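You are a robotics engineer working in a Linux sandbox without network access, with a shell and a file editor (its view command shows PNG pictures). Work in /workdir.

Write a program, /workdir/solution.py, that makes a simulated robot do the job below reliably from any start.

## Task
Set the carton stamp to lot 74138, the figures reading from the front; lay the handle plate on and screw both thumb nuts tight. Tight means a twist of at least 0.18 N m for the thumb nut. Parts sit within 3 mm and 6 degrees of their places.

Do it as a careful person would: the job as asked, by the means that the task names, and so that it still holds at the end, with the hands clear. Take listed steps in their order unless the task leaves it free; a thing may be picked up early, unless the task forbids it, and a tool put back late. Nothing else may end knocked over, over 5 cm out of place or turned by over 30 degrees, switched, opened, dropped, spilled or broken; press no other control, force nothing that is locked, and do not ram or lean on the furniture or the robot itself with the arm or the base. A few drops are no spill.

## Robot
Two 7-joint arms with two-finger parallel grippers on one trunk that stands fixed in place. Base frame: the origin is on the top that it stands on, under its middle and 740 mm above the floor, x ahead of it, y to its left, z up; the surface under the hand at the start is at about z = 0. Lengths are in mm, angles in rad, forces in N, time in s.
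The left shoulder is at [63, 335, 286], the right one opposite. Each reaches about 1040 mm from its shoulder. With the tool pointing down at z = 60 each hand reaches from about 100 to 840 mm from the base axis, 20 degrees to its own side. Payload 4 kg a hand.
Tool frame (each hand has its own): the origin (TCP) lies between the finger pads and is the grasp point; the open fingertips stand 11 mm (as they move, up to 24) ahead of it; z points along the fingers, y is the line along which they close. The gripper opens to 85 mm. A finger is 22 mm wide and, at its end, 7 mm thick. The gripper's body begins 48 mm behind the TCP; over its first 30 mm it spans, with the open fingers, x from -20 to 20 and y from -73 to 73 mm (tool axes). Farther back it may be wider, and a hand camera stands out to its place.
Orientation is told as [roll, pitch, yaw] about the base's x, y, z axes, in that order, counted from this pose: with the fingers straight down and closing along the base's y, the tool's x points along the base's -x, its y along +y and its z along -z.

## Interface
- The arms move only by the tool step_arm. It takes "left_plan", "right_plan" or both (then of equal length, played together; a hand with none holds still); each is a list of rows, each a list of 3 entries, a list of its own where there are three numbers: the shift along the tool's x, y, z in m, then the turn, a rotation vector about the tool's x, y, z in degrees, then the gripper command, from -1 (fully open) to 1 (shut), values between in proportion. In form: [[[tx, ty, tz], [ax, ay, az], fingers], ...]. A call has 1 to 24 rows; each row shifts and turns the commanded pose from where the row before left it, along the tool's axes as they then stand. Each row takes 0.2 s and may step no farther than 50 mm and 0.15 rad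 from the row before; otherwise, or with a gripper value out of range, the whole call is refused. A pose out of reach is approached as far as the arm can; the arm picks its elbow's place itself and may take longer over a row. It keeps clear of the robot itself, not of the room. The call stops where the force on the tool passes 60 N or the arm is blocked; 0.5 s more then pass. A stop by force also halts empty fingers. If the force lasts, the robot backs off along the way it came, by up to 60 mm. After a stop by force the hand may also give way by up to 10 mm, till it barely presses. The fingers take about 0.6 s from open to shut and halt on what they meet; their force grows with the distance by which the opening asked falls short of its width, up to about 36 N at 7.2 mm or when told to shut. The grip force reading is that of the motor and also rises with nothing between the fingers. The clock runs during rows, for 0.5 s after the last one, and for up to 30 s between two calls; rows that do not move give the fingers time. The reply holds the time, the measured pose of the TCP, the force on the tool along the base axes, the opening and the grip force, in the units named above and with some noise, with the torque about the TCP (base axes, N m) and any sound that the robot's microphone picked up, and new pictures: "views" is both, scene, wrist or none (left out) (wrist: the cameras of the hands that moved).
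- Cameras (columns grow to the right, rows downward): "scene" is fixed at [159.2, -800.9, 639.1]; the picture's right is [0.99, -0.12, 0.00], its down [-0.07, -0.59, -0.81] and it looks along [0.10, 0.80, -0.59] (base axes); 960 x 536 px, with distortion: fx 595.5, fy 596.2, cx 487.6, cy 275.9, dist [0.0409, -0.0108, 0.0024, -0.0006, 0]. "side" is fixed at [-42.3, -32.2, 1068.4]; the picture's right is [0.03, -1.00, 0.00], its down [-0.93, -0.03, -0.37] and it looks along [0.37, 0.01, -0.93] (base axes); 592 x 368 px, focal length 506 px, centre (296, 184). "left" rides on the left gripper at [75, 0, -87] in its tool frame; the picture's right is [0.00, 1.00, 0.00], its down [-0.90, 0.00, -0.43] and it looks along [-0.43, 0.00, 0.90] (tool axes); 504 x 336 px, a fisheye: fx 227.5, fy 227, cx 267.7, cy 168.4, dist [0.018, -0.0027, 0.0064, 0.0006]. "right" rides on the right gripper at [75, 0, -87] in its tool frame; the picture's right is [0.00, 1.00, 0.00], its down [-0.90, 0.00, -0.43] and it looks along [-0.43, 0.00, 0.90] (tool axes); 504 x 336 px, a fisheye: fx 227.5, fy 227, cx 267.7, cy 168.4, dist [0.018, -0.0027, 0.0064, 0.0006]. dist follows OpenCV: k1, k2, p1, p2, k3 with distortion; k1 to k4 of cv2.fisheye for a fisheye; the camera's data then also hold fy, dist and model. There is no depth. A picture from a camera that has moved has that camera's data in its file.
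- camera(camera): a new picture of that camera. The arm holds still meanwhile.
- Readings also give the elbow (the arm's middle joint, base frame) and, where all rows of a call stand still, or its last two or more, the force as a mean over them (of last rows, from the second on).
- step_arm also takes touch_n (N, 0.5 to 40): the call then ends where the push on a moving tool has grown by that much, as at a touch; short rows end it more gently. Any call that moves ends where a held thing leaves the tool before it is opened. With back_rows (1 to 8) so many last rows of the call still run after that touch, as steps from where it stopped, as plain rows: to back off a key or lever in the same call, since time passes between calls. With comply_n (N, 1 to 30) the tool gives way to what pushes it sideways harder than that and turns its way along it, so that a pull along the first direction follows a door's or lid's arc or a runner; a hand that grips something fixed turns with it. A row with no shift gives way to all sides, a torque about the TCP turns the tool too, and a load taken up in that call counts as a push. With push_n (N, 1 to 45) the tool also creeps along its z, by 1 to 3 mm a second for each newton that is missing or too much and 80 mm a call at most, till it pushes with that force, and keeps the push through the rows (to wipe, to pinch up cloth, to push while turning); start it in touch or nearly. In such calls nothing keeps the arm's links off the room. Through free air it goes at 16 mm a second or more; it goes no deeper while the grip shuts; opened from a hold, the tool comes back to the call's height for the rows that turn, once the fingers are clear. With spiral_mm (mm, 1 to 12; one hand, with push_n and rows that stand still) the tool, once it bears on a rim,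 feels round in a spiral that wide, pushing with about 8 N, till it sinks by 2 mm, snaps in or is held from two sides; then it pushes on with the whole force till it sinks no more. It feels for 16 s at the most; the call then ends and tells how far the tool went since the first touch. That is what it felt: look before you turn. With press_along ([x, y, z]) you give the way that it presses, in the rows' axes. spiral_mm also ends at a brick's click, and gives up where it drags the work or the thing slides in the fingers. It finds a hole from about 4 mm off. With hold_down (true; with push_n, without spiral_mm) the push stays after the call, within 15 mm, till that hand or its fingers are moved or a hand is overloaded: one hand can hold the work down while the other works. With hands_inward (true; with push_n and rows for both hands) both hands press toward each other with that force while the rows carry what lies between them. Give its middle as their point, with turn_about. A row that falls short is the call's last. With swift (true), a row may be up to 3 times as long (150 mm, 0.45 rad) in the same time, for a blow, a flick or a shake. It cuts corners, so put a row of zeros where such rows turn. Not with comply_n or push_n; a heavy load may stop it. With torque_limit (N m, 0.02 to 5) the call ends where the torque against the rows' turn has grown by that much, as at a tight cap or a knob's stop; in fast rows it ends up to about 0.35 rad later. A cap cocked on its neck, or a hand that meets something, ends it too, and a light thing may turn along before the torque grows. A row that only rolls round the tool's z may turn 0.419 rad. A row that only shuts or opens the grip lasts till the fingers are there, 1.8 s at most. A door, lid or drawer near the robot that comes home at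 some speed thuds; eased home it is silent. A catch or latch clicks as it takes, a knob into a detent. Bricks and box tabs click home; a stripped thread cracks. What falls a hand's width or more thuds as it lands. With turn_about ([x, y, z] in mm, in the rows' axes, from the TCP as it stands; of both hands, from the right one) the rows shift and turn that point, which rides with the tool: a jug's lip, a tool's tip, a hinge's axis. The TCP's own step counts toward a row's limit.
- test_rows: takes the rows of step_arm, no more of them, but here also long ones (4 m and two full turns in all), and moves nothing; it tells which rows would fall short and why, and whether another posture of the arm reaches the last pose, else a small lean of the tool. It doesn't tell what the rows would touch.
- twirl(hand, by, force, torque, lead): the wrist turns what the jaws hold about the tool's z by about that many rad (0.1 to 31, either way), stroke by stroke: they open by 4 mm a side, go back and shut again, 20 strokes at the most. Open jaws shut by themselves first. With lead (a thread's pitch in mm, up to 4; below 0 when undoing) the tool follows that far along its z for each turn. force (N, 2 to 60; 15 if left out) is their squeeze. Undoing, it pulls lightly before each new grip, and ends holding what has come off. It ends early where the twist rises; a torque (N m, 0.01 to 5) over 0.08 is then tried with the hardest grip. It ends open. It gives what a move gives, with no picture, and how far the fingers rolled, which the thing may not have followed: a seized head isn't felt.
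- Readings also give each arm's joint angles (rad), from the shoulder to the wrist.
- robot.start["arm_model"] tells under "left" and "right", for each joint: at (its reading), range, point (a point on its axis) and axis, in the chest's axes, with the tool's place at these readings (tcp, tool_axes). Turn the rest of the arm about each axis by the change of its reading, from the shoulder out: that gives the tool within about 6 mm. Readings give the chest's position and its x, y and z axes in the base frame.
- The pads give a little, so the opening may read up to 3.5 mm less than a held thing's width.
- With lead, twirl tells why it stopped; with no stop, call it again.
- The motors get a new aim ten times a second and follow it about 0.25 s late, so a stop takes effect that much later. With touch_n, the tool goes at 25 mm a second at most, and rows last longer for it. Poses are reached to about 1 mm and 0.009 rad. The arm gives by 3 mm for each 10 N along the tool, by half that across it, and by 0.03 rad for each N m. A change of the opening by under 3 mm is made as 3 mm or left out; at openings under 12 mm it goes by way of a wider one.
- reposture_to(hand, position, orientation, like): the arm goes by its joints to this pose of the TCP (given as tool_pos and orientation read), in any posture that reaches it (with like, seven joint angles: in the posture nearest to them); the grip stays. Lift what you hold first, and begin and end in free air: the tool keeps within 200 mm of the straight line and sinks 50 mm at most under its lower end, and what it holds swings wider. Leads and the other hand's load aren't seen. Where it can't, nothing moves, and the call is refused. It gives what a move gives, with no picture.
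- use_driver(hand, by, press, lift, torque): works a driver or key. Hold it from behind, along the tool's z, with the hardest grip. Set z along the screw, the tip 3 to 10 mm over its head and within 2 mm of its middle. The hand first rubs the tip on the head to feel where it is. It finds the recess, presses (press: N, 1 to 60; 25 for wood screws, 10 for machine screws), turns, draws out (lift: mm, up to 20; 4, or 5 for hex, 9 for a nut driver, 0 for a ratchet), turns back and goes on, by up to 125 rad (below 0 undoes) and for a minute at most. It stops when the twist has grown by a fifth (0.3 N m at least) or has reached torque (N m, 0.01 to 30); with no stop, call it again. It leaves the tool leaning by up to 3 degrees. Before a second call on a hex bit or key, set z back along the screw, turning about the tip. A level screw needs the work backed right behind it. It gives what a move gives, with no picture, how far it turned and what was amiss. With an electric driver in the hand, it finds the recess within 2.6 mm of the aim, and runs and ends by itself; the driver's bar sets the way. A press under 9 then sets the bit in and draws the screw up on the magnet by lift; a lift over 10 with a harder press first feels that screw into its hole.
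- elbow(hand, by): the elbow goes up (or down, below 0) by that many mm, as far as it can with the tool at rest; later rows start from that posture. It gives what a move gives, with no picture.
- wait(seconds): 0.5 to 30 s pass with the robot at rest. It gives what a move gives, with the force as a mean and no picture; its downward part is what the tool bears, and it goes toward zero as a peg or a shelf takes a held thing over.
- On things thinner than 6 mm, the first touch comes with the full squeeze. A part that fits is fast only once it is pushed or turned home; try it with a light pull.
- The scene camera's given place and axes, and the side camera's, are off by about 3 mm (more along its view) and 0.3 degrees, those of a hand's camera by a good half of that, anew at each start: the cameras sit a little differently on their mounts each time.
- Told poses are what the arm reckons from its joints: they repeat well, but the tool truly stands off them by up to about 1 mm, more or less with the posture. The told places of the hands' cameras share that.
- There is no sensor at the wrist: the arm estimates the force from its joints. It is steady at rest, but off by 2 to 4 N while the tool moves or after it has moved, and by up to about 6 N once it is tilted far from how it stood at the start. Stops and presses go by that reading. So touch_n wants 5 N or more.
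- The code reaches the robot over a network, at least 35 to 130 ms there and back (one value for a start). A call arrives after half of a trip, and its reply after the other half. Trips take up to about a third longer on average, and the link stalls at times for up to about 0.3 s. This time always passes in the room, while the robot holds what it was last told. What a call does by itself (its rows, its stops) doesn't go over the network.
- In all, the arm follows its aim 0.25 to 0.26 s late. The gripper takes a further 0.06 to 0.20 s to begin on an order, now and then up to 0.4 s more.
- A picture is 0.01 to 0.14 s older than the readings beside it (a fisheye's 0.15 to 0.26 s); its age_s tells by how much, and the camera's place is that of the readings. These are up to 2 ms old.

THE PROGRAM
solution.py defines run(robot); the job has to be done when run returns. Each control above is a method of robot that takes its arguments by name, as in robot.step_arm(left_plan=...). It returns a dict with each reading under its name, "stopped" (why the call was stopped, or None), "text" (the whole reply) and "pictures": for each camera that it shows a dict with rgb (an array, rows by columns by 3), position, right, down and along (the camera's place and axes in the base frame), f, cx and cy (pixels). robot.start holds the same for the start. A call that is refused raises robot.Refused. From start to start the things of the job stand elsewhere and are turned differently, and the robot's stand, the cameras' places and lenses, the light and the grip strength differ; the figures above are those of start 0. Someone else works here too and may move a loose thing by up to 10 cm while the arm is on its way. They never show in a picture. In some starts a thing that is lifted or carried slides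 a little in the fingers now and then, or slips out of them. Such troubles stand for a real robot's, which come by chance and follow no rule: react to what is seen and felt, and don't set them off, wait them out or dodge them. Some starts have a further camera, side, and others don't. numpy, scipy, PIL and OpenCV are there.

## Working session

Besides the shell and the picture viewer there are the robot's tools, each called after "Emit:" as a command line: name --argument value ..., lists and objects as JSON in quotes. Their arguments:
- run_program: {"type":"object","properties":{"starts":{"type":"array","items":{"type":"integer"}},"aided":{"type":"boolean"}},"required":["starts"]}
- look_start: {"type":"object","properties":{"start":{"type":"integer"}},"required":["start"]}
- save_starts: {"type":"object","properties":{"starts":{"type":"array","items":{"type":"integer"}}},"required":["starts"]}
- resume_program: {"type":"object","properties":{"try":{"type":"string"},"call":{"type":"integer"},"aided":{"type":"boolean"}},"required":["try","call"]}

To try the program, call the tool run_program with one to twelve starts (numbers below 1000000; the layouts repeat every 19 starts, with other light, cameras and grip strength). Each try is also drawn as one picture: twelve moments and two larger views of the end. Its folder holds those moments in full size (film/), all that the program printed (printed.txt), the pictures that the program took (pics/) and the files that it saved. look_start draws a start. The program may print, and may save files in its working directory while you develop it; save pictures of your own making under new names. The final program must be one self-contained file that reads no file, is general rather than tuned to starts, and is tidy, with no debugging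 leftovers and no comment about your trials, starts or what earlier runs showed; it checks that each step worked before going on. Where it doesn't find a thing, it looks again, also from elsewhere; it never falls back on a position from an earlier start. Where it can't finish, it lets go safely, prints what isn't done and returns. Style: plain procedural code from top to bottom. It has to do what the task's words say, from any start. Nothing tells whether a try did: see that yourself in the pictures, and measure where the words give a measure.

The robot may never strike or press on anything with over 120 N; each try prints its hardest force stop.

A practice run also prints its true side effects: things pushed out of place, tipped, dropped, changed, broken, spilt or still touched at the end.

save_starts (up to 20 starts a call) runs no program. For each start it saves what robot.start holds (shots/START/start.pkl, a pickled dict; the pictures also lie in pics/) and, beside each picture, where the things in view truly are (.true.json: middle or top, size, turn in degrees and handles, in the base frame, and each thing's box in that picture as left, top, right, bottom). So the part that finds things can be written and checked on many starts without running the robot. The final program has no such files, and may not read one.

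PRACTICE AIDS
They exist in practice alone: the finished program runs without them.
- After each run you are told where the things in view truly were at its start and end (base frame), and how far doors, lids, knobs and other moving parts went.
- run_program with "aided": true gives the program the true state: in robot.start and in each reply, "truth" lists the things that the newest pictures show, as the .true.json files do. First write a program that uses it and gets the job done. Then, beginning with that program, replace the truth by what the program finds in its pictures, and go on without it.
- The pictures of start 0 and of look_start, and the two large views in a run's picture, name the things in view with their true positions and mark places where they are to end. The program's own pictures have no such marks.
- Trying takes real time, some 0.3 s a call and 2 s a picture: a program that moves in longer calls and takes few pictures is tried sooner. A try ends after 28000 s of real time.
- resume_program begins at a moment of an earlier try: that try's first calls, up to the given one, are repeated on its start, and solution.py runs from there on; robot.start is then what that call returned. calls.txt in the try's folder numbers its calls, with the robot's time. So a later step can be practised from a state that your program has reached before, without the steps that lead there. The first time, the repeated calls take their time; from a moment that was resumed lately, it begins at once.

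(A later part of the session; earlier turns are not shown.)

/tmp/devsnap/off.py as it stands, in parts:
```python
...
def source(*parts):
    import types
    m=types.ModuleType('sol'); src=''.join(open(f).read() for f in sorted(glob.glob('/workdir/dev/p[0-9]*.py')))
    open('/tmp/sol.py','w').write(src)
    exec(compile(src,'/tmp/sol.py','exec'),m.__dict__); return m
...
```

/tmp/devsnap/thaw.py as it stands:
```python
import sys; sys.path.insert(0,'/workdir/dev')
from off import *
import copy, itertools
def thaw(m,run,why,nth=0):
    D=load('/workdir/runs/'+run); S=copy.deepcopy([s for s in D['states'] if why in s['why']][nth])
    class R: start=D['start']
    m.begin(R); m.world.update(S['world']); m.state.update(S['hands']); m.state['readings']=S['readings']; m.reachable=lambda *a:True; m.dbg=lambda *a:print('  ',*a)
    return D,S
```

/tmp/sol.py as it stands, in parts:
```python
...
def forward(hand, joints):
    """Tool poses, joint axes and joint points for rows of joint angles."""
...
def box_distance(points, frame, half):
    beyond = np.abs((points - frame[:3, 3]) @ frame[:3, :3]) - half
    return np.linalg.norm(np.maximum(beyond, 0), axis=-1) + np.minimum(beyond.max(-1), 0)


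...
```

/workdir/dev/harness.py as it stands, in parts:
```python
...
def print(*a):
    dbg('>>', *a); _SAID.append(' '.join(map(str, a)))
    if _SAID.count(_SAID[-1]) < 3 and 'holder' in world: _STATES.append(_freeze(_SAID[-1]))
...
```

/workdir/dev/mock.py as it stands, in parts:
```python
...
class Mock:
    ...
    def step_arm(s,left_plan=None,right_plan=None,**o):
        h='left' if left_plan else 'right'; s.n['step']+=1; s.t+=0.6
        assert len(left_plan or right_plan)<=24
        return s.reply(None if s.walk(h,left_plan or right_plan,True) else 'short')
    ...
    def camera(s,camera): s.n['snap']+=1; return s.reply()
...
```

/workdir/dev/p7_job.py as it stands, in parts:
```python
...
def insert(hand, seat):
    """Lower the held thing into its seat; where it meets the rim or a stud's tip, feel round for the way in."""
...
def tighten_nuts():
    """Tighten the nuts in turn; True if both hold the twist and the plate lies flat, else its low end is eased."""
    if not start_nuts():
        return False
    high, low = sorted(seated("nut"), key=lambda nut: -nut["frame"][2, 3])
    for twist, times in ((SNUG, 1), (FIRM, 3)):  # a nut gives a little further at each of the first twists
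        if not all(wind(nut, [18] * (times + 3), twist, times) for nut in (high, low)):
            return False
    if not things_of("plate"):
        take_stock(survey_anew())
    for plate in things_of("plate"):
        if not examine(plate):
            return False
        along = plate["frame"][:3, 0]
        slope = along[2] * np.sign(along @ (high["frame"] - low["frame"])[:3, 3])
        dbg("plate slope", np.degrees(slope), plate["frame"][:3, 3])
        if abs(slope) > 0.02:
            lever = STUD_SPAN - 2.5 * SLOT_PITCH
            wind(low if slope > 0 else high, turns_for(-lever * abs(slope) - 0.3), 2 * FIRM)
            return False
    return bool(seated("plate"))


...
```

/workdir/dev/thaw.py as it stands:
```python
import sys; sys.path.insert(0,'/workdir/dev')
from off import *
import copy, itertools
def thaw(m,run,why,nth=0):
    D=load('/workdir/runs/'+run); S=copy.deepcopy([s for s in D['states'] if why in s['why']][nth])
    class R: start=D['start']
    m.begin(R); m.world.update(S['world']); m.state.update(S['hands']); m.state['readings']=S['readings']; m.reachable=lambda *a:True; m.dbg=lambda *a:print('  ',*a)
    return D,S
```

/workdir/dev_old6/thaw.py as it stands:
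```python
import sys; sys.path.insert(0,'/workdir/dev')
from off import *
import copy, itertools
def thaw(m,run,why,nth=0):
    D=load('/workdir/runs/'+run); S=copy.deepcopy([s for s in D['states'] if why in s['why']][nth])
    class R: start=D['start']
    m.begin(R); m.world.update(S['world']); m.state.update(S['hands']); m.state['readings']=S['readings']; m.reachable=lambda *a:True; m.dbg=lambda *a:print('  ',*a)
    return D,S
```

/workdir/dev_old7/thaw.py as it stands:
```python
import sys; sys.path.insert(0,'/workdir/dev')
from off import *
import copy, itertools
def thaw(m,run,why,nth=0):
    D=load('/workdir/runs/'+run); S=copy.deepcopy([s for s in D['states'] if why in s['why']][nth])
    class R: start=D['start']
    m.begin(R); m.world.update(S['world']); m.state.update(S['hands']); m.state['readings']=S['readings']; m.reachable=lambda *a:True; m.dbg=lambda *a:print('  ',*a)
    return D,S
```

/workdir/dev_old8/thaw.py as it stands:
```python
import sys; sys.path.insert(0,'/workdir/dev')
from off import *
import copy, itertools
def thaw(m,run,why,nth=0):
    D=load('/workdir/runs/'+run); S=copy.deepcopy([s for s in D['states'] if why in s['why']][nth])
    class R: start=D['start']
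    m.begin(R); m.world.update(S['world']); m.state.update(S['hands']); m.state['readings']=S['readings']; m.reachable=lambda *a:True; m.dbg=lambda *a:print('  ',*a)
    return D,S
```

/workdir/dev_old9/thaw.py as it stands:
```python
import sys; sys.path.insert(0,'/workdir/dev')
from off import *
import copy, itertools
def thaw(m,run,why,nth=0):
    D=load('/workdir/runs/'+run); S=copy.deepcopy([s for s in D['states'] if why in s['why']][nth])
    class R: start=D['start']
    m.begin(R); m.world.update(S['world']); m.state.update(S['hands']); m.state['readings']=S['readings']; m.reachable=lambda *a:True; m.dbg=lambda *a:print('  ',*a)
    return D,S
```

Emit:
resume_program --try "023_start110" --call 677 --aided true

```text
start 110: the program ran to its end; ended at 1566 s after 100 calls; force stops 0; side effects: none; picture: runs/027_start110/film.png
truly, at the start (base frame, mm): figure seven type middle [215.0, -37.0, 19.0], turned -90.0 degrees; figure four type middle [268.0, 60.0, 31.0], turned -90.0 degrees; figure one type middle [181.0, 221.0, 10.0], turned -60.0 degrees; figure three type middle [198.0, 60.0, 31.0], turned -90.0 degrees; figure eight type middle [198.0, 10.0, 31.0], turned -90.0 degrees; handle plate middle [310.0, -545.0, 46.0], turned 115.0 degrees; thumb nut middle [287.0, -374.0, 16.0], turned -107.0 degrees; thumb nut middle [149.0, -507.0, 8.0], turned -13.0 degrees; stamp leaflet middle [468.0, -62.0, 133.0], turned -87.0 degrees; stamp parts board middle [259.0, -446.0, 9.0], turned -98.0 degrees; figure two type middle [268.0, 10.0, 31.0], turned -90.0 degrees; figure zero type middle [268.0, 160.0, 31.0], turned -90.0 degrees; type rack middle [233.0, 85.0, 11.0], turned -90.0 degrees; type holder middle [248.0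, -170.0, 41.0], turned -90.0 degrees; setting cradle middle [248.0, -170.0, 12.0], turned -90.0 degrees; figure five type middle [198.0, 110.0, 31.0], turned -90.0 degrees
truly, at the end (base frame, mm): figure seven type middle [249.0, -128.0, 26.0], turned -90.0 degrees; figure four type middle [249.0, -149.0, 26.0], turned -90.0 degrees; figure one type middle [248.0, -170.0, 26.0], turned -91.0 degrees; figure three type middle [248.0, -191.0, 26.0], turned -91.0 degrees; figure eight type middle [248.0, -212.0, 26.0], turned -90.0 degrees; handle plate middle [248.0, -170.0, 78.0], turned 90.0 degrees; thumb nut middle [249.0, -90.0, 61.0], turned 138.0 degrees; thumb nut middle [247.0, -250.0, 61.0], turned -25.0 degrees; type holder middle [248.0, -170.0, 41.0], turned -90.0 degrees; setting cradle middle [248.0, -170.0, 12.0], turned -90.0 degrees; stamp parts board middle [259.0, -446.0, 9.0], turned -98.0 degrees; figure two type middle [268.0, 10.0, 31.0], turned -90.0 degrees; stamp leaflet middle [468.0, -62.0, 133.0], turned -87.0 degrees; type rack middle [233.0, 85.0, 11.0], turned -90.0 degrees; figure five type middle [198.0, 110.0, 31.0], turned -90.0 degrees; figure zero type middle [268.0, 160.0, 31.0], turned -90.0 degrees
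open fwd 42.3 0.0 [-0.2, -0.26, -0.22, -0.16, -0.18, -0.25, -0.28, -0.35, -0.33, -0.3] median -0.265 [138.0, -25.0] [138.0, -25.0]
open back 42.3 0.0 [-0.23, -0.13, -0.07, 0.0, 0.12, 0.08, 0.07, 0.0, -0.02, 0.03] median 0.015 [138.0, -25.0] [138.0, -25.0]
open fwd 42.3 0.0 [-0.01, -0.04, -0.05, -0.11, -0.11, -0.07, -0.13, -0.13, -0.17, -0.12] median -0.11499999999999999 [138.0, -25.0] [138.0, -25.0]
shut fwd 27.5 25.5 [0.14, 0.21, 0.26, 0.35, 0.33, 0.28, 0.27, 0.32, 0.29, 0.32, 0.33, 0.33, 0.33, 0.3] median 0.32 [138.0, -25.0] [138.0, -25.0]
shut fwd 26.1 25.5 [0.25, 0.25, 0.18, 0.18, 0.12, -0.02, -0.14, -0.08, -0.27, -0.1] median -0.05 [138.0, -25.0] [138.0, -25.0]
shut fwd 27.5 26.0 [0.25, 0.35, 0.24, 0.15, 0.12, -0.04, 0.05, -0.04, -0.14, -0.15] median 0.005000000000000001 [138.0, -25.0] [138.0, -25.0]
shut fwd 27.3 25.8 [-0.12, -0.17, -0.18, -0.18, -0.16, -0.18, -0.19, -0.17, -0.2, -0.15] median -0.18 [138.0, -25.0] [138.0, -25.0]
open fwd 42.3 0.1 [-0.2, -0.23, -0.15, -0.14, -0.16, -0.22, -0.16, -0.17, -0.18, -0.25] median -0.165 [138.0, -25.0] [138.0, -25.0]
open fwd 42.3 0.1 [-0.21, -0.24, -0.24, -0.17, -0.14, -0.11] median -0.15500000000000003 [138.0, -25.0] [138.0, -25.0]
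```

```bash
cd /workdir; cat > solution.py <<'E'
import numpy as np
def run(robot):
    s = robot.start
    hand = min(("left", "right"), key=lambda h: s[h + "_tool_pos"][2])
    def yaw(r): return [t['yaw'] for t in r.get('truth', []) if 'nut' in t['name']][-1]
    robot.camera(camera=hand)
    def turn(label, grip, step, n):
        T = []; Y = []; r = robot.step_arm(**{hand + '_plan': [[[0, 0, 0], [0, 0, 0], grip]]}); a = yaw(r)
        for _ in range(n):
            r = robot.step_arm(**{hand + '_plan': [[[0, 0, 0], [0, 0, step / 2], grip]] * 2 + [[[0, 0, 0], [0, 0, 0], grip]] * 2})
            T.append(r[hand + '_ft_torque'][2]); Y.append(int(yaw(r)))
        print(label, step, r[hand + '_finger_gap'], r[hand + '_contact_force'], T, 'median', np.median(T[1:]).round(2), a, Y)
    turn('open', 0, 1, 6)
    for k in range(4):
        turn('shut', 1, 1, 10)
        turn('open', 0, -5, 2)
        turn('open', 0, 0.5, 4)
    turn('open', 0, -1, 6)
    for k in range(2):
        turn('shut', 1, -1, 12)
        turn('open', 0, -1, 4)
E
```

```text
(no output)
```

Emit:
resume_program --try "023_start111" --call 588 --aided true

```text
start 111: the program ran to its end; ended at 1863 s after 127 calls; force stops 0; side effects: none; picture: runs/028_start111/film.png
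truly, at the start (base frame, mm): figure seven type middle [268.0, 260.0, 31.0], turned -90.0 degrees; figure four type middle [353.0, 191.0, 10.0], turned 174.0 degrees; figure one type middle [198.0, 310.0, 31.0], turned -90.0 degrees; figure three type middle [198.0, 210.0, 31.0], turned -90.0 degrees; figure eight type middle [198.0, 160.0, 31.0], turned -90.0 degrees; handle plate middle [280.0, -265.0, 50.0], turned -81.0 degrees; thumb nut middle [186.0, -271.0, 16.0], turned 26.0 degrees; thumb nut middle [206.0, -349.0, 16.0], turned -42.0 degrees; stamp leaflet middle [505.0, 57.0, 133.0], turned -94.0 degrees; type holder middle [248.0, -20.0, 41.0], turned -90.0 degrees; figure two type middle [268.0, 160.0, 31.0], turned -90.0 degrees; setting cradle middle [248.0, -20.0, 12.0], turned -90.0 degrees; figure zero type middle [268.0, 310.0, 31.0], turned -90.0 degrees; type rack middle [233.0, 235.0, 11.0], turned -90.0 degrees; figure five type middle [198.0, 260.0, 31.0], turned -90.0 degrees; stamp parts board middle [246.0, -271.0, 9.0], turned -81.0 degrees
truly, at the end (base frame, mm): handle plate middle [248.0, -21.0, 78.0], turned -90.0 degrees; thumb nut middle [248.0, 60.0, 61.0], turned -79.0 degrees; thumb nut middle [248.0, -100.0, 61.0], turned -4.0 degrees; type holder middle [248.0, -20.0, 41.0], turned -90.0 degrees; setting cradle middle [248.0, -20.0, 12.0], turned -90.0 degrees; stamp parts board middle [246.0, -271.0, 9.0], turned -81.0 degrees; figure two type middle [268.0, 160.0, 31.0], turned -90.0 degrees; stamp leaflet middle [505.0, 57.0, 133.0], turned -94.0 degrees; type rack middle [233.0, 235.0, 11.0], turned -90.0 degrees; figure five type middle [198.0, 260.0, 31.0], turned -90.0 degrees; figure zero type middle [268.0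, 310.0, 31.0], turned -90.0 degrees
open 1 41.7 [0.6, -0.9, 1.6] [0.04, 0.06, 0.04, 0.06, 0.07, 0.06] median 0.06 -10.0 [-10, -10, -10, -10, -10, -10]
shut 1 27.9 [1.1, 0.3, -0.1] [0.31, 0.29, 0.32, 0.31, 0.24, 0.27, 0.26, 0.27, 0.27, 0.25] median 0.27 -10.0 [-10, -10, -10, -11, -11, -11, -11, -11, -11, -11]
open -5 42.9 [0.9, 0.8, -0.2] [0.11, 0.08] median 0.08 -11.0 [-11, -11]
open 0.5 42.9 [0.2, 1.0, 0.5] [0.06, 0.06, 0.09, 0.08] median 0.08 -11.0 [-11, -11, -11, -11]
shut 1 27.6 [1.3, 1.1, -0.1] [0.25, 0.23, 0.25, 0.19, 0.23, 0.22, 0.19, 0.2, 0.16, 0.15] median 0.2 -11.0 [-11, -11, -11, -11, -11, -11, -11, -11, -11, -11]
open -5 42.9 [0.0, 0.9, -0.2] [0.2, 0.19] median 0.19 -11.0 [-11, -11]
open 0.5 42.9 [-0.1, 1.3, 1.4] [0.15, 0.15, 0.1, 0.11] median 0.11 -11.0 [-11, -11, -11, -11]
shut 1 27.6 [0.2, 0.7, 2.0] [0.28, 0.28, 0.25, 0.24, 0.25, 0.28, 0.13, 0.18, 0.14, 0.14] median 0.24 -11.0 [-11, -11, -11, -11, -11, -11, -11, -11, -11, -11]
open -5 42.9 [0.2, 1.8, 0.2] [0.07, 0.09] median 0.09 -11.0 [-11, -11]
open 0.5 42.9 [-1.1, 0.6, 1.7] [0.08, 0.09, 0.07, 0.06] median 0.07 -11.0 [-11, -11, -11, -11]
shut 1 27.6 [1.1, 1.4, -0.2] [0.28, 0.3, 0.28, 0.28, 0.26, 0.26, 0.22, 0.24, 0.21, 0.21] median 0.26 -11.0 [-11, -12, -12, -12, -12, -12, -12, -12, -12, -12]
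open -5 42.9 [0.8, -0.3, 0.9] [0.16, 0.13] median 0.13 -12.0 [-12, -12]
open 0.5 42.9 [1.3, 0.8, 0.0] [0.11, 0.11, 0.12, 0.15] median 0.12 -12.0 [-12, -12, -12, -12]
open -1 42.9 [1.0, 0.7, 1.3] [0.13, 0.17, 0.14, 0.14, 0.27, 0.25] median 0.17 -12.0 [-12, -12, -12, -12, -12, -12]
shut -1 26.7 [-0.1, 0.1, 1.9] [0.1, 0.11, 0.11, 0.12, 0.13, 0.09, 0.12, 0.13, 0.1, 0.13, 0.07, 0.08] median 0.11 -12.0 [-11, -11, -11, -11, -11, -11, -11, -11, -11, -11, -11, -11]
open -1 43.2 [0.9, 0.5, -0.3] [0.08, 0.06, 0.04, 0.03] median 0.04 -11.0 [-11, -11, -11, -11]
shut -1 26.1 [1.4, -0.4, 0.0] [0.05, -0.07, -0.01, -0.11, -0.06, -0.17, -0.25, -0.33, -0.28, -0.22, -0.36, -0.24] median -0.22 -11.0 [-11, -11, -10, -10, -9, -9, -9, -8, -7, -6, -6, -4]
open -1 42.3 [0.6, 0.8, 1.0] [0.01, 0.02, 0.01, -0.02] median 0.01 -4.0 [-4, -4, -4, -4]
```

```bash
cd /workdir; cat > /tmp/t36.py <<'E'
import sys,re; sys.path.insert(0,'dev')
from thaw import *
m=source()
for d in sorted(glob.glob('runs/01[78]_*')+glob.glob('runs/02[13]_*')):
    D,S=thaw(m,d[5:],'step'); out=[]
    for l in open(d+'/debug.txt'):
        g=re.match(r'\s*\[(\d+)\] t=\S+ twirl (\w).*\[([^\]]*)\]\s*$',l)
        if g:
            h='left' if g[2]=='l' else 'right'; J=np.array(g[3].split(),float)
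            P=m.forward(h,J)[2][0]; pts=np.vstack([np.linspace(P[1],P[3],5)[2:],np.linspace(P[3],P[5],5)])
            gaps=[min(m.box_distance(pts,*b).min()-58,999) for b in m.world['tall']]
            out.append((min(gaps),h,int(np.argmin(gaps)),P[3].round(),J))
    wall=[b[0][:3,3]-b[1]*np.eye(3)[i] for i,b in enumerate(m.world['tall'][2:])]
    o=min(out,key=lambda o:o[0]); w=max(out,key=lambda o:abs(o[4][2]))
    print(d[5:],len(out),'wall x %d y %d'%(wall[0][0],wall[1][1]),'| min gap',round(o[0]),*o[1:4],'| widest',w[1],w[3],w[4][:3])
E
python /tmp/t36.py
```

```text
017_start0 7 wall x 737 y 444 | min gap 233 right 0 [131. -46. 588.] | widest right [114. -53. 598.] [1.41 0.72 1.08]
017_start1 7 wall x 689 y 432 | min gap 69 left 3 [381. 275. 552.] | widest left [381. 275. 552.] [ 0.2   0.9  -1.17]
017_start12 7 wall x 638 y 510 | min gap 250 right 0 [122. -99. 632.] | widest right [ 19. -67. 612.] [1.76 0.67 1.25]
017_start15 7 wall x 638 y 426 | min gap 133 left 3 [246. 136. 610.] | widest right [ 45. -95. 635.] [1.67 0.58 1.07]
017_start18 7 wall x 689 y 432 | min gap 71 left 3 [383. 271. 549.] | widest left [383. 271. 549.] [ 0.21  0.91 -1.18]
017_start2 7 wall x 638 y 576 | min gap 251 right 0 [ 24. -63. 609.] | widest right [ 16. -61. 607.] [1.77 0.69 1.29]
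018_start101 7 wall x 737 y 435 | min gap 252 right 0 [116. -51. 596.] | widest right [141. -98. 628.] [1.27 0.61 1.02]
018_start102 7 wall x 740 y 537 | min gap 105 left 3 [372. 374. 565.] | widest left [372. 374. 565.] [-0.11  0.86 -1.19]
018_start103 7 wall x 737 y 483 | min gap 278 right 0 [ 184. -177.  658.] | widest right [131. -77. 615.] [1.33 0.66 1.11]
018_start104 7 wall x 683 y 582 | min gap 198 left 3 [380. 317. 558.] | widest left [380. 317. 558.] [ 0.07  0.88 -1.23]
018_start105 7 wall x 638 y 429 | min gap 136 left 3 [242. 136. 612.] | widest right [ 19. -67. 612.] [1.76 0.67 1.22]
018_start106 8 wall x 689 y 540 | min gap 121 left 3 [368. 361. 571.] | widest left [368. 361. 571.] [-0.07  0.84 -1.25]
021_start101 28 wall x 737 y 432 | min gap 248 right 0 [ 191. -122.  627.] | widest right [139. -79. 615.] [1.3  0.66 1.08]
021_start102 28 wall x 737 y 537 | min gap 101 left 3 [374. 378. 562.] | widest left [369. 374. 568.] [-0.11  0.85 -1.21]
021_start103 28 wall x 737 y 486 | min gap 276 right 0 [ 172. -153.  651.] | widest right [140. -94. 625.] [1.28 0.62 1.04]
021_start104 28 wall x 683 y 582 | min gap 198 left 3 [378. 317. 561.] | widest left [383. 317. 555.] [ 0.07  0.89 -1.23]
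021_start105 28 wall x 635 y 432 | min gap 126 left 3 [327. 161. 564.] | widest right [ 26. -76. 620.] [1.74 0.64 1.2 ]
021_start106 28 wall x 689 y 540 | min gap 121 left 3 [368. 361. 571.] | widest left [368. 361. 571.] [-0.07  0.84 -1.26]
023_start107 13 wall x 638 y 510 | min gap 249 right 0 [ 131. -105.  634.] | widest right [ 35. -89. 630.] [1.71 0.6  1.16]
023_start108 12 wall x 689 y 564 | min gap 138 left 3 [370. 368. 568.] | widest left [370. 368. 568.] [-0.09  0.85 -1.27]
023_start109 14 wall x 740 y 426 | min gap 109 left 3 [285. 183. 610.] | widest right [100. -45. 593.] [1.46 0.74 1.03]
023_start110 12 wall x 638 y 426 | min gap 123 left 3 [302. 155. 582.] | widest right [ 31. -76. 620.] [1.72 0.64 1.17]
023_start111 17 wall x 638 y 549 | min gap 177 left 3 [373. 293. 565.] | widest left [378. 292. 559.] [ 0.15  0.88 -1.28]
023_start112 13 wall x 737 y 633 | min gap 245 right 0 [149. -42. 580.] | widest right [ 44.  90. 310.] [1.64 1.5  1.85]
```

```bash
cd /workdir; sed -i 's/\[18\] \* (times + 3)/[18] * (times + 5)/' dev/p7_job.py; for r in 023_start107 023_start112; do grep -B7 -A22 "no longer where\|cannot follow" runs/$r/debug.txt | grep -v "wait\|step_arm" | cut -c1-170; echo ====; done; for r in runs/023*; do grep -E "DEPTH|spiral" $r/debug.txt | awk '/spiral/{print "S"} /DEPTH/{print $2}' | tr '\n' ' ' ; echo; grep "^  holder" $r/debug.txt | awk '{gsub(/[][]/," "); printf "%s/%s ", $3, $NF}'; echo; done
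```

```text
   [51] t=100.4 reposture_to r  p=[328.7, 235.7, 169.5] o=[-0.002, 0.0, 0.523] gap=85.1 g=0.0 F=[-1.4, 0.2, 0.7] [ 1.13  0.87  0.01  0.95 -0.01  1.32  2.54]
   [57] t=107.9 reposture_to r  p=[576.8, -1.2, 542.6] o=[0.518, -0.403, -0.414] gap=85.1 g=0.1 F=[-3.3, 2.2, 1.5] [ 0.55  0.31 -0.04  0.92  0.03  1.26  2.26]
   [58] t=110.2 reposture_to r  p=[443.2, -328.5, 858.0] o=[1.264, -0.41, -1.445] gap=85.1 g=0.0 F=[-4.0, 2.4, 0.6] [ 0.02 -0.25  0.01  0.9   0.02  1.2   1.99]
   [59] t=113.8 reposture_to l  p=[324.8, 222.8, 259.5] o=[0.005, -0.347, -2.094] gap=85.1 g=0.1 F=[0.0, 1.1, 0.5] [-0.69  0.17 -0.83  1.96 -0.21  1.2  -1.1 ]
>> the left arm cannot follow its path
   [60] t=117.9 reposture_to l  p=[443.7, 328.9, 858.6] o=[1.255, 0.447, -1.712] gap=85.1 g=0.1 F=[1.2, -2.1, 3.5] [-0.03 -0.24 -0.01  0.89 -0.02  1.21 -1.09]
   [61] t=121.8 reposture_to r  p=[557.3, -15.6, 547.2] o=[0.618, 0.19, -1.29] gap=85.1 g=0.0 F=[-1.4, 1.9, 1.6] [ 0.55  0.26 -0.03  0.99  0.03  1.26  1.22]
   [62] t=124.9 reposture_to r  p=[320.6, 199.8, 199.4] o=[0.004, -0.005, -1.567] gap=85.1 g=0.0 F=[-2.2, 0.3, 0.2] [ 1.1   0.76 -0.03  1.08  0.03  1.31  0.45]
    agree type [333.6  238.18   9.67] 90.0 [0.48 0.71]
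    agree type [333.6  238.18   9.67] 90.0 [0.52 0.56]
figure 0 [0. 0. 0.]
stock type [333.6  238.18   9.67] 90 None 1.2 True
    agree type [267.71 160.52  30.61] 0.0 [0.58 0.3 ]
    agree type [267.71 160.52  30.61] 0.0 [0.6  0.38]
figure 2 [0.95 0.79 1.65]
stock type [267.71 160.52  30.61] 0 2 1.16 True
    agree type [267.91 311.17  30.64] 0.0 [0.66 0.3 ]
    agree type [267.91 311.17  30.64] 0.0 [0.59 0.28]
figure 0 [0.95 0.81 0.98]
stock type [267.91 311.17  30.64] 0 0 1.13 True
    agree type [310.9  159.48  19.39] 0.0 [0.6  0.23]
    agree type [310.9  159.48  19.39] 0.0 [0.64 0.33]
figure 4 [0.92 0.59 1.27]
--
   [278] t=426.1 reposture_to l  p=[448.1, -28.8, 548.3] o=[0.368, 0.536, 3.089] gap=85.1 g=0.0 F=[0.8, -0.5, 2.3] [ 0.7   0.11 -0.08  1.17  0.06  1.23 -0.62]
   [279] t=428.6 reposture_to l  p=[444.7, 329.7, 858.0] o=[1.163, 0.803, -1.871] gap=85.1 g=0.1 F=[2.7, -3.1, 3.4] [-0.01 -0.25 -0.    0.9  -0.01  1.2  -0.72]
   [281] t=432.7 reposture_to r  p=[417.6, -268.5, 259.6] o=[-0.01, -0.522, 2.634] gap=46.0 g=0.0 F=[-1.8, 2.0, 1.1] [-0.04  0.5  -0.01  1.48 -0.23  1.62 -0.44]
    agree type [ 400.76 -259.55    9.7 ] 90.0 [ 0.01 -0.9 ]
>> the type is no longer where it was
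    agree type [ 386.59 -250.56   19.4 ] 0.0 [ 0.12 -0.73]
    agree type [ 386.59 -250.56   19.4 ] 0.0 [ 0.02 -0.43]
    agree type [ 374.88 -256.93   19.4 ] 0.0 [ 0.04 -0.71]
    agree type [ 374.88 -256.93   19.4 ] 0.0 [ 0.05 -0.66]
    agree type [ 374.88 -256.93   19.4 ] 0.0 [ 0.07 -0.45]
    agree type [ 388.96 -247.95   19.4 ] 0.0 [ 0.06 -0.69]
    agree type [ 388.96 -247.95   19.4 ] 0.0 [ 0.09 -0.71]
    agree type [ 401.86 -253.2    19.4 ] 0.0 [ 0.06 -0.71]
    agree type [ 401.86 -253.2    19.4 ] 0.0 [ 0.   -0.67]
    agree type [ 401.86 -253.2    19.4 ] 0.0 [ 0.06 -0.71]
    agree type [ 407.19 -251.97   19.4 ] 0.0 [ 0.1  -0.73]
    agree type [ 407.19 -251.97   19.4 ] 0.0 [ 0.   -0.72]
    agree type [ 410.78 -249.18   19.4 ] 0.0 [ 0.05 -0.69]
====
staging type left 1.8 0.9 1 45.7 25.7 [220.    0.   19.4] 0.0 [45. 45.]
   [241] t=344.8 reposture_to l  p=[220.9, -24.7, 169.9] o=[-0.002, -0.787, 1.581] gap=46.2 g=0.0 F=[1.3, 0.6, 0.2] [1.29 0.89 0.01 1.22 0.19 1.79 0.24]
    agree type [220.11  -0.24   9.64] 90.0 [ 0.07 -0.67]
>> the type is no longer where it was
    agree type [211.49  25.83  19.4 ] 0.0 [ 0.13 -0.26]
    agree type [211.49  25.83  19.4 ] 0.0 [ 0.06 -0.13]
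    agree type [205.07  25.83  19.39] 0.0 [ 0.08 -0.28]
    agree type [205.07  25.83  19.39] 0.0 [ 0.1  -0.39]
    agree type [205.07  25.83  19.39] 0.0 [ 0.12 -0.08]
    agree type [205.95  28.6   19.4 ] 0.0 [ 0.06 -0.19]
    agree type [205.95  28.6   19.4 ] 0.0 [ 0.08 -0.25]
   [256] t=366.7 reposture_to l  p=[462.9, 63.9, 478.3] o=[-0.504, 0.415, 1.672] gap=85.3 g=0.0 F=[-1.2, -0.2, -2.1] [ 0.49 -0.04 -0.11  1.54  0.05  0.99  0.74]
   [257] t=369.3 reposture_to l  p=[444.2, 330.0, 858.8] o=[-1.134, 0.861, 1.911] gap=85.3 g=0.0 F=[1.3, -1.7, -3.1] [ 0.02 -0.25  0.01  0.9   0.01  1.2   0.66]
   [258] t=371.9 reposture_to r  p=[493.7, -39.9, 477.1] o=[0.133, 0.462, -2.367] gap=85.3 g=0.1 F=[-0.3, -1.7, 3.1] [ 0.57  0.17 -0.07  1.24  0.09  1.26  0.1 ]
   [259] t=374.3 reposture_to r  p=[219.8, 26.6, 169.8] o=[0.003, -0.351, -1.571] gap=85.3 g=0.1 F=[0.6, -0.9, 0.0] [ 1.2   0.58 -0.07  1.59  0.15  1.31  0.25]
    agree type [213.67  31.4   12.85] 90.0 [0.08 0.13]
    agree type [213.67  31.4   12.85] 90.0 [ 0.09 -0.11]
    agree type [213.67  31.4   12.85] 90.0 [ 0.1  -0.01]
====
type type type S type type S type type S type type type plate plate nut nut nut nut 
-19.66/0.86 -19.45/0.86 -19.77/0.83 -19.83/0.83 -19.06/0.73 -19.21/0.73 -18.22/0.64 -18.49/0.64 -18.76/0.54 -19.36/0.55 -18.64/0.43 -18.57/0.39 -19.1/0.56 -19.17/0.52 -18.73/0.48 -18.9/0.51 
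type type type type type type type type type S type plate plate nut nut nut nut 
29.49/0.89 29.58/0.85 30.09/0.78 30.21/0.74 30.29/0.82 30.24/0.75 29.69/0.61 29.69/0.61 30.32/0.63 30.15/0.6 31./0.43 31.07/0.41 31.13/0.41 31.04/0.5 30.94/0.57 30.93/0.51 
type type type type type S type type type type type plate plate nut nut nut nut 
-119.89/0.8 -119.98/0.8 -120.05/0.84 -120.05/0.81 -120.47/0.75 -120.14/0.7 -120.92/0.68 -120.7/0.68 -120.75/0.68 -120.43/0.64 -119.11/0.47 -119.24/0.5 -119.31/0.44 -119.25/0.49 -119.62/0.38 -119.6/0.35 
type type type S type type type type type type type plate plate nut nut nut S nut 
-170.29/0.8 -170.31/0.8 -169.68/0.83 -169.73/0.78 -170.22/0.76 -170.13/0.71 -169.96/0.65 -170.11/0.66 -170.13/0.67 -170.31/0.58 -171./0.42 -170.87/0.41 -170.46/0.46 -170.67/0.44 -170.61/0.58 -170.88/0.57 
type type type type type type type type type type plate plate nut S nut nut nut 
-19.76/0.83 -19.63/0.76 -19.58/0.84 -19.34/0.81 -19.13/0.73 -19.36/0.72 -20.1/0.76 -20.15/0.78 -20.23/0.66 -20.27/0.66 -19.99/0.47 -20.29/0.44 -20.98/0.49 -20.94/0.52 -20.66/0.77 -20.28/0.71 
type type type type type type type type type type plate plate nut nut nut nut 
30.6/0.83 30.49/0.86 30.29/0.77 30./0.77 29.84/0.83 30.04/0.82 30.03/0.57 30.07/0.54 30.85/0.63 30.36/0.56 29.64/0.46 29.74/0.42 29.56/0.57 29.55/0.52 29.49/0.6 29.26/0.44 
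```

```bash
cd /workdir && cat final.sh && ./final.sh /tmp/final.py; python /tmp/unused.py; awk 'length>120' /tmp/final.py; grep -n "dbg\|truth\|open(\|pickle" /tmp/final.py; wc -l /tmp/final.py
```

```text
#!/bin/bash
# builds the program without the development harness
cd /workdir; cat dev/p[0-9]*.py | grep -v "^ *dbg(" | python -c "import sys; sys.stdout.write(sys.stdin.read().rstrip() + '\n')" > ${1:-solution.py}
unused top ['run']
lathe UNDEFINED {'x', 'y'}
2147 lines
2146 /tmp/final.py
```

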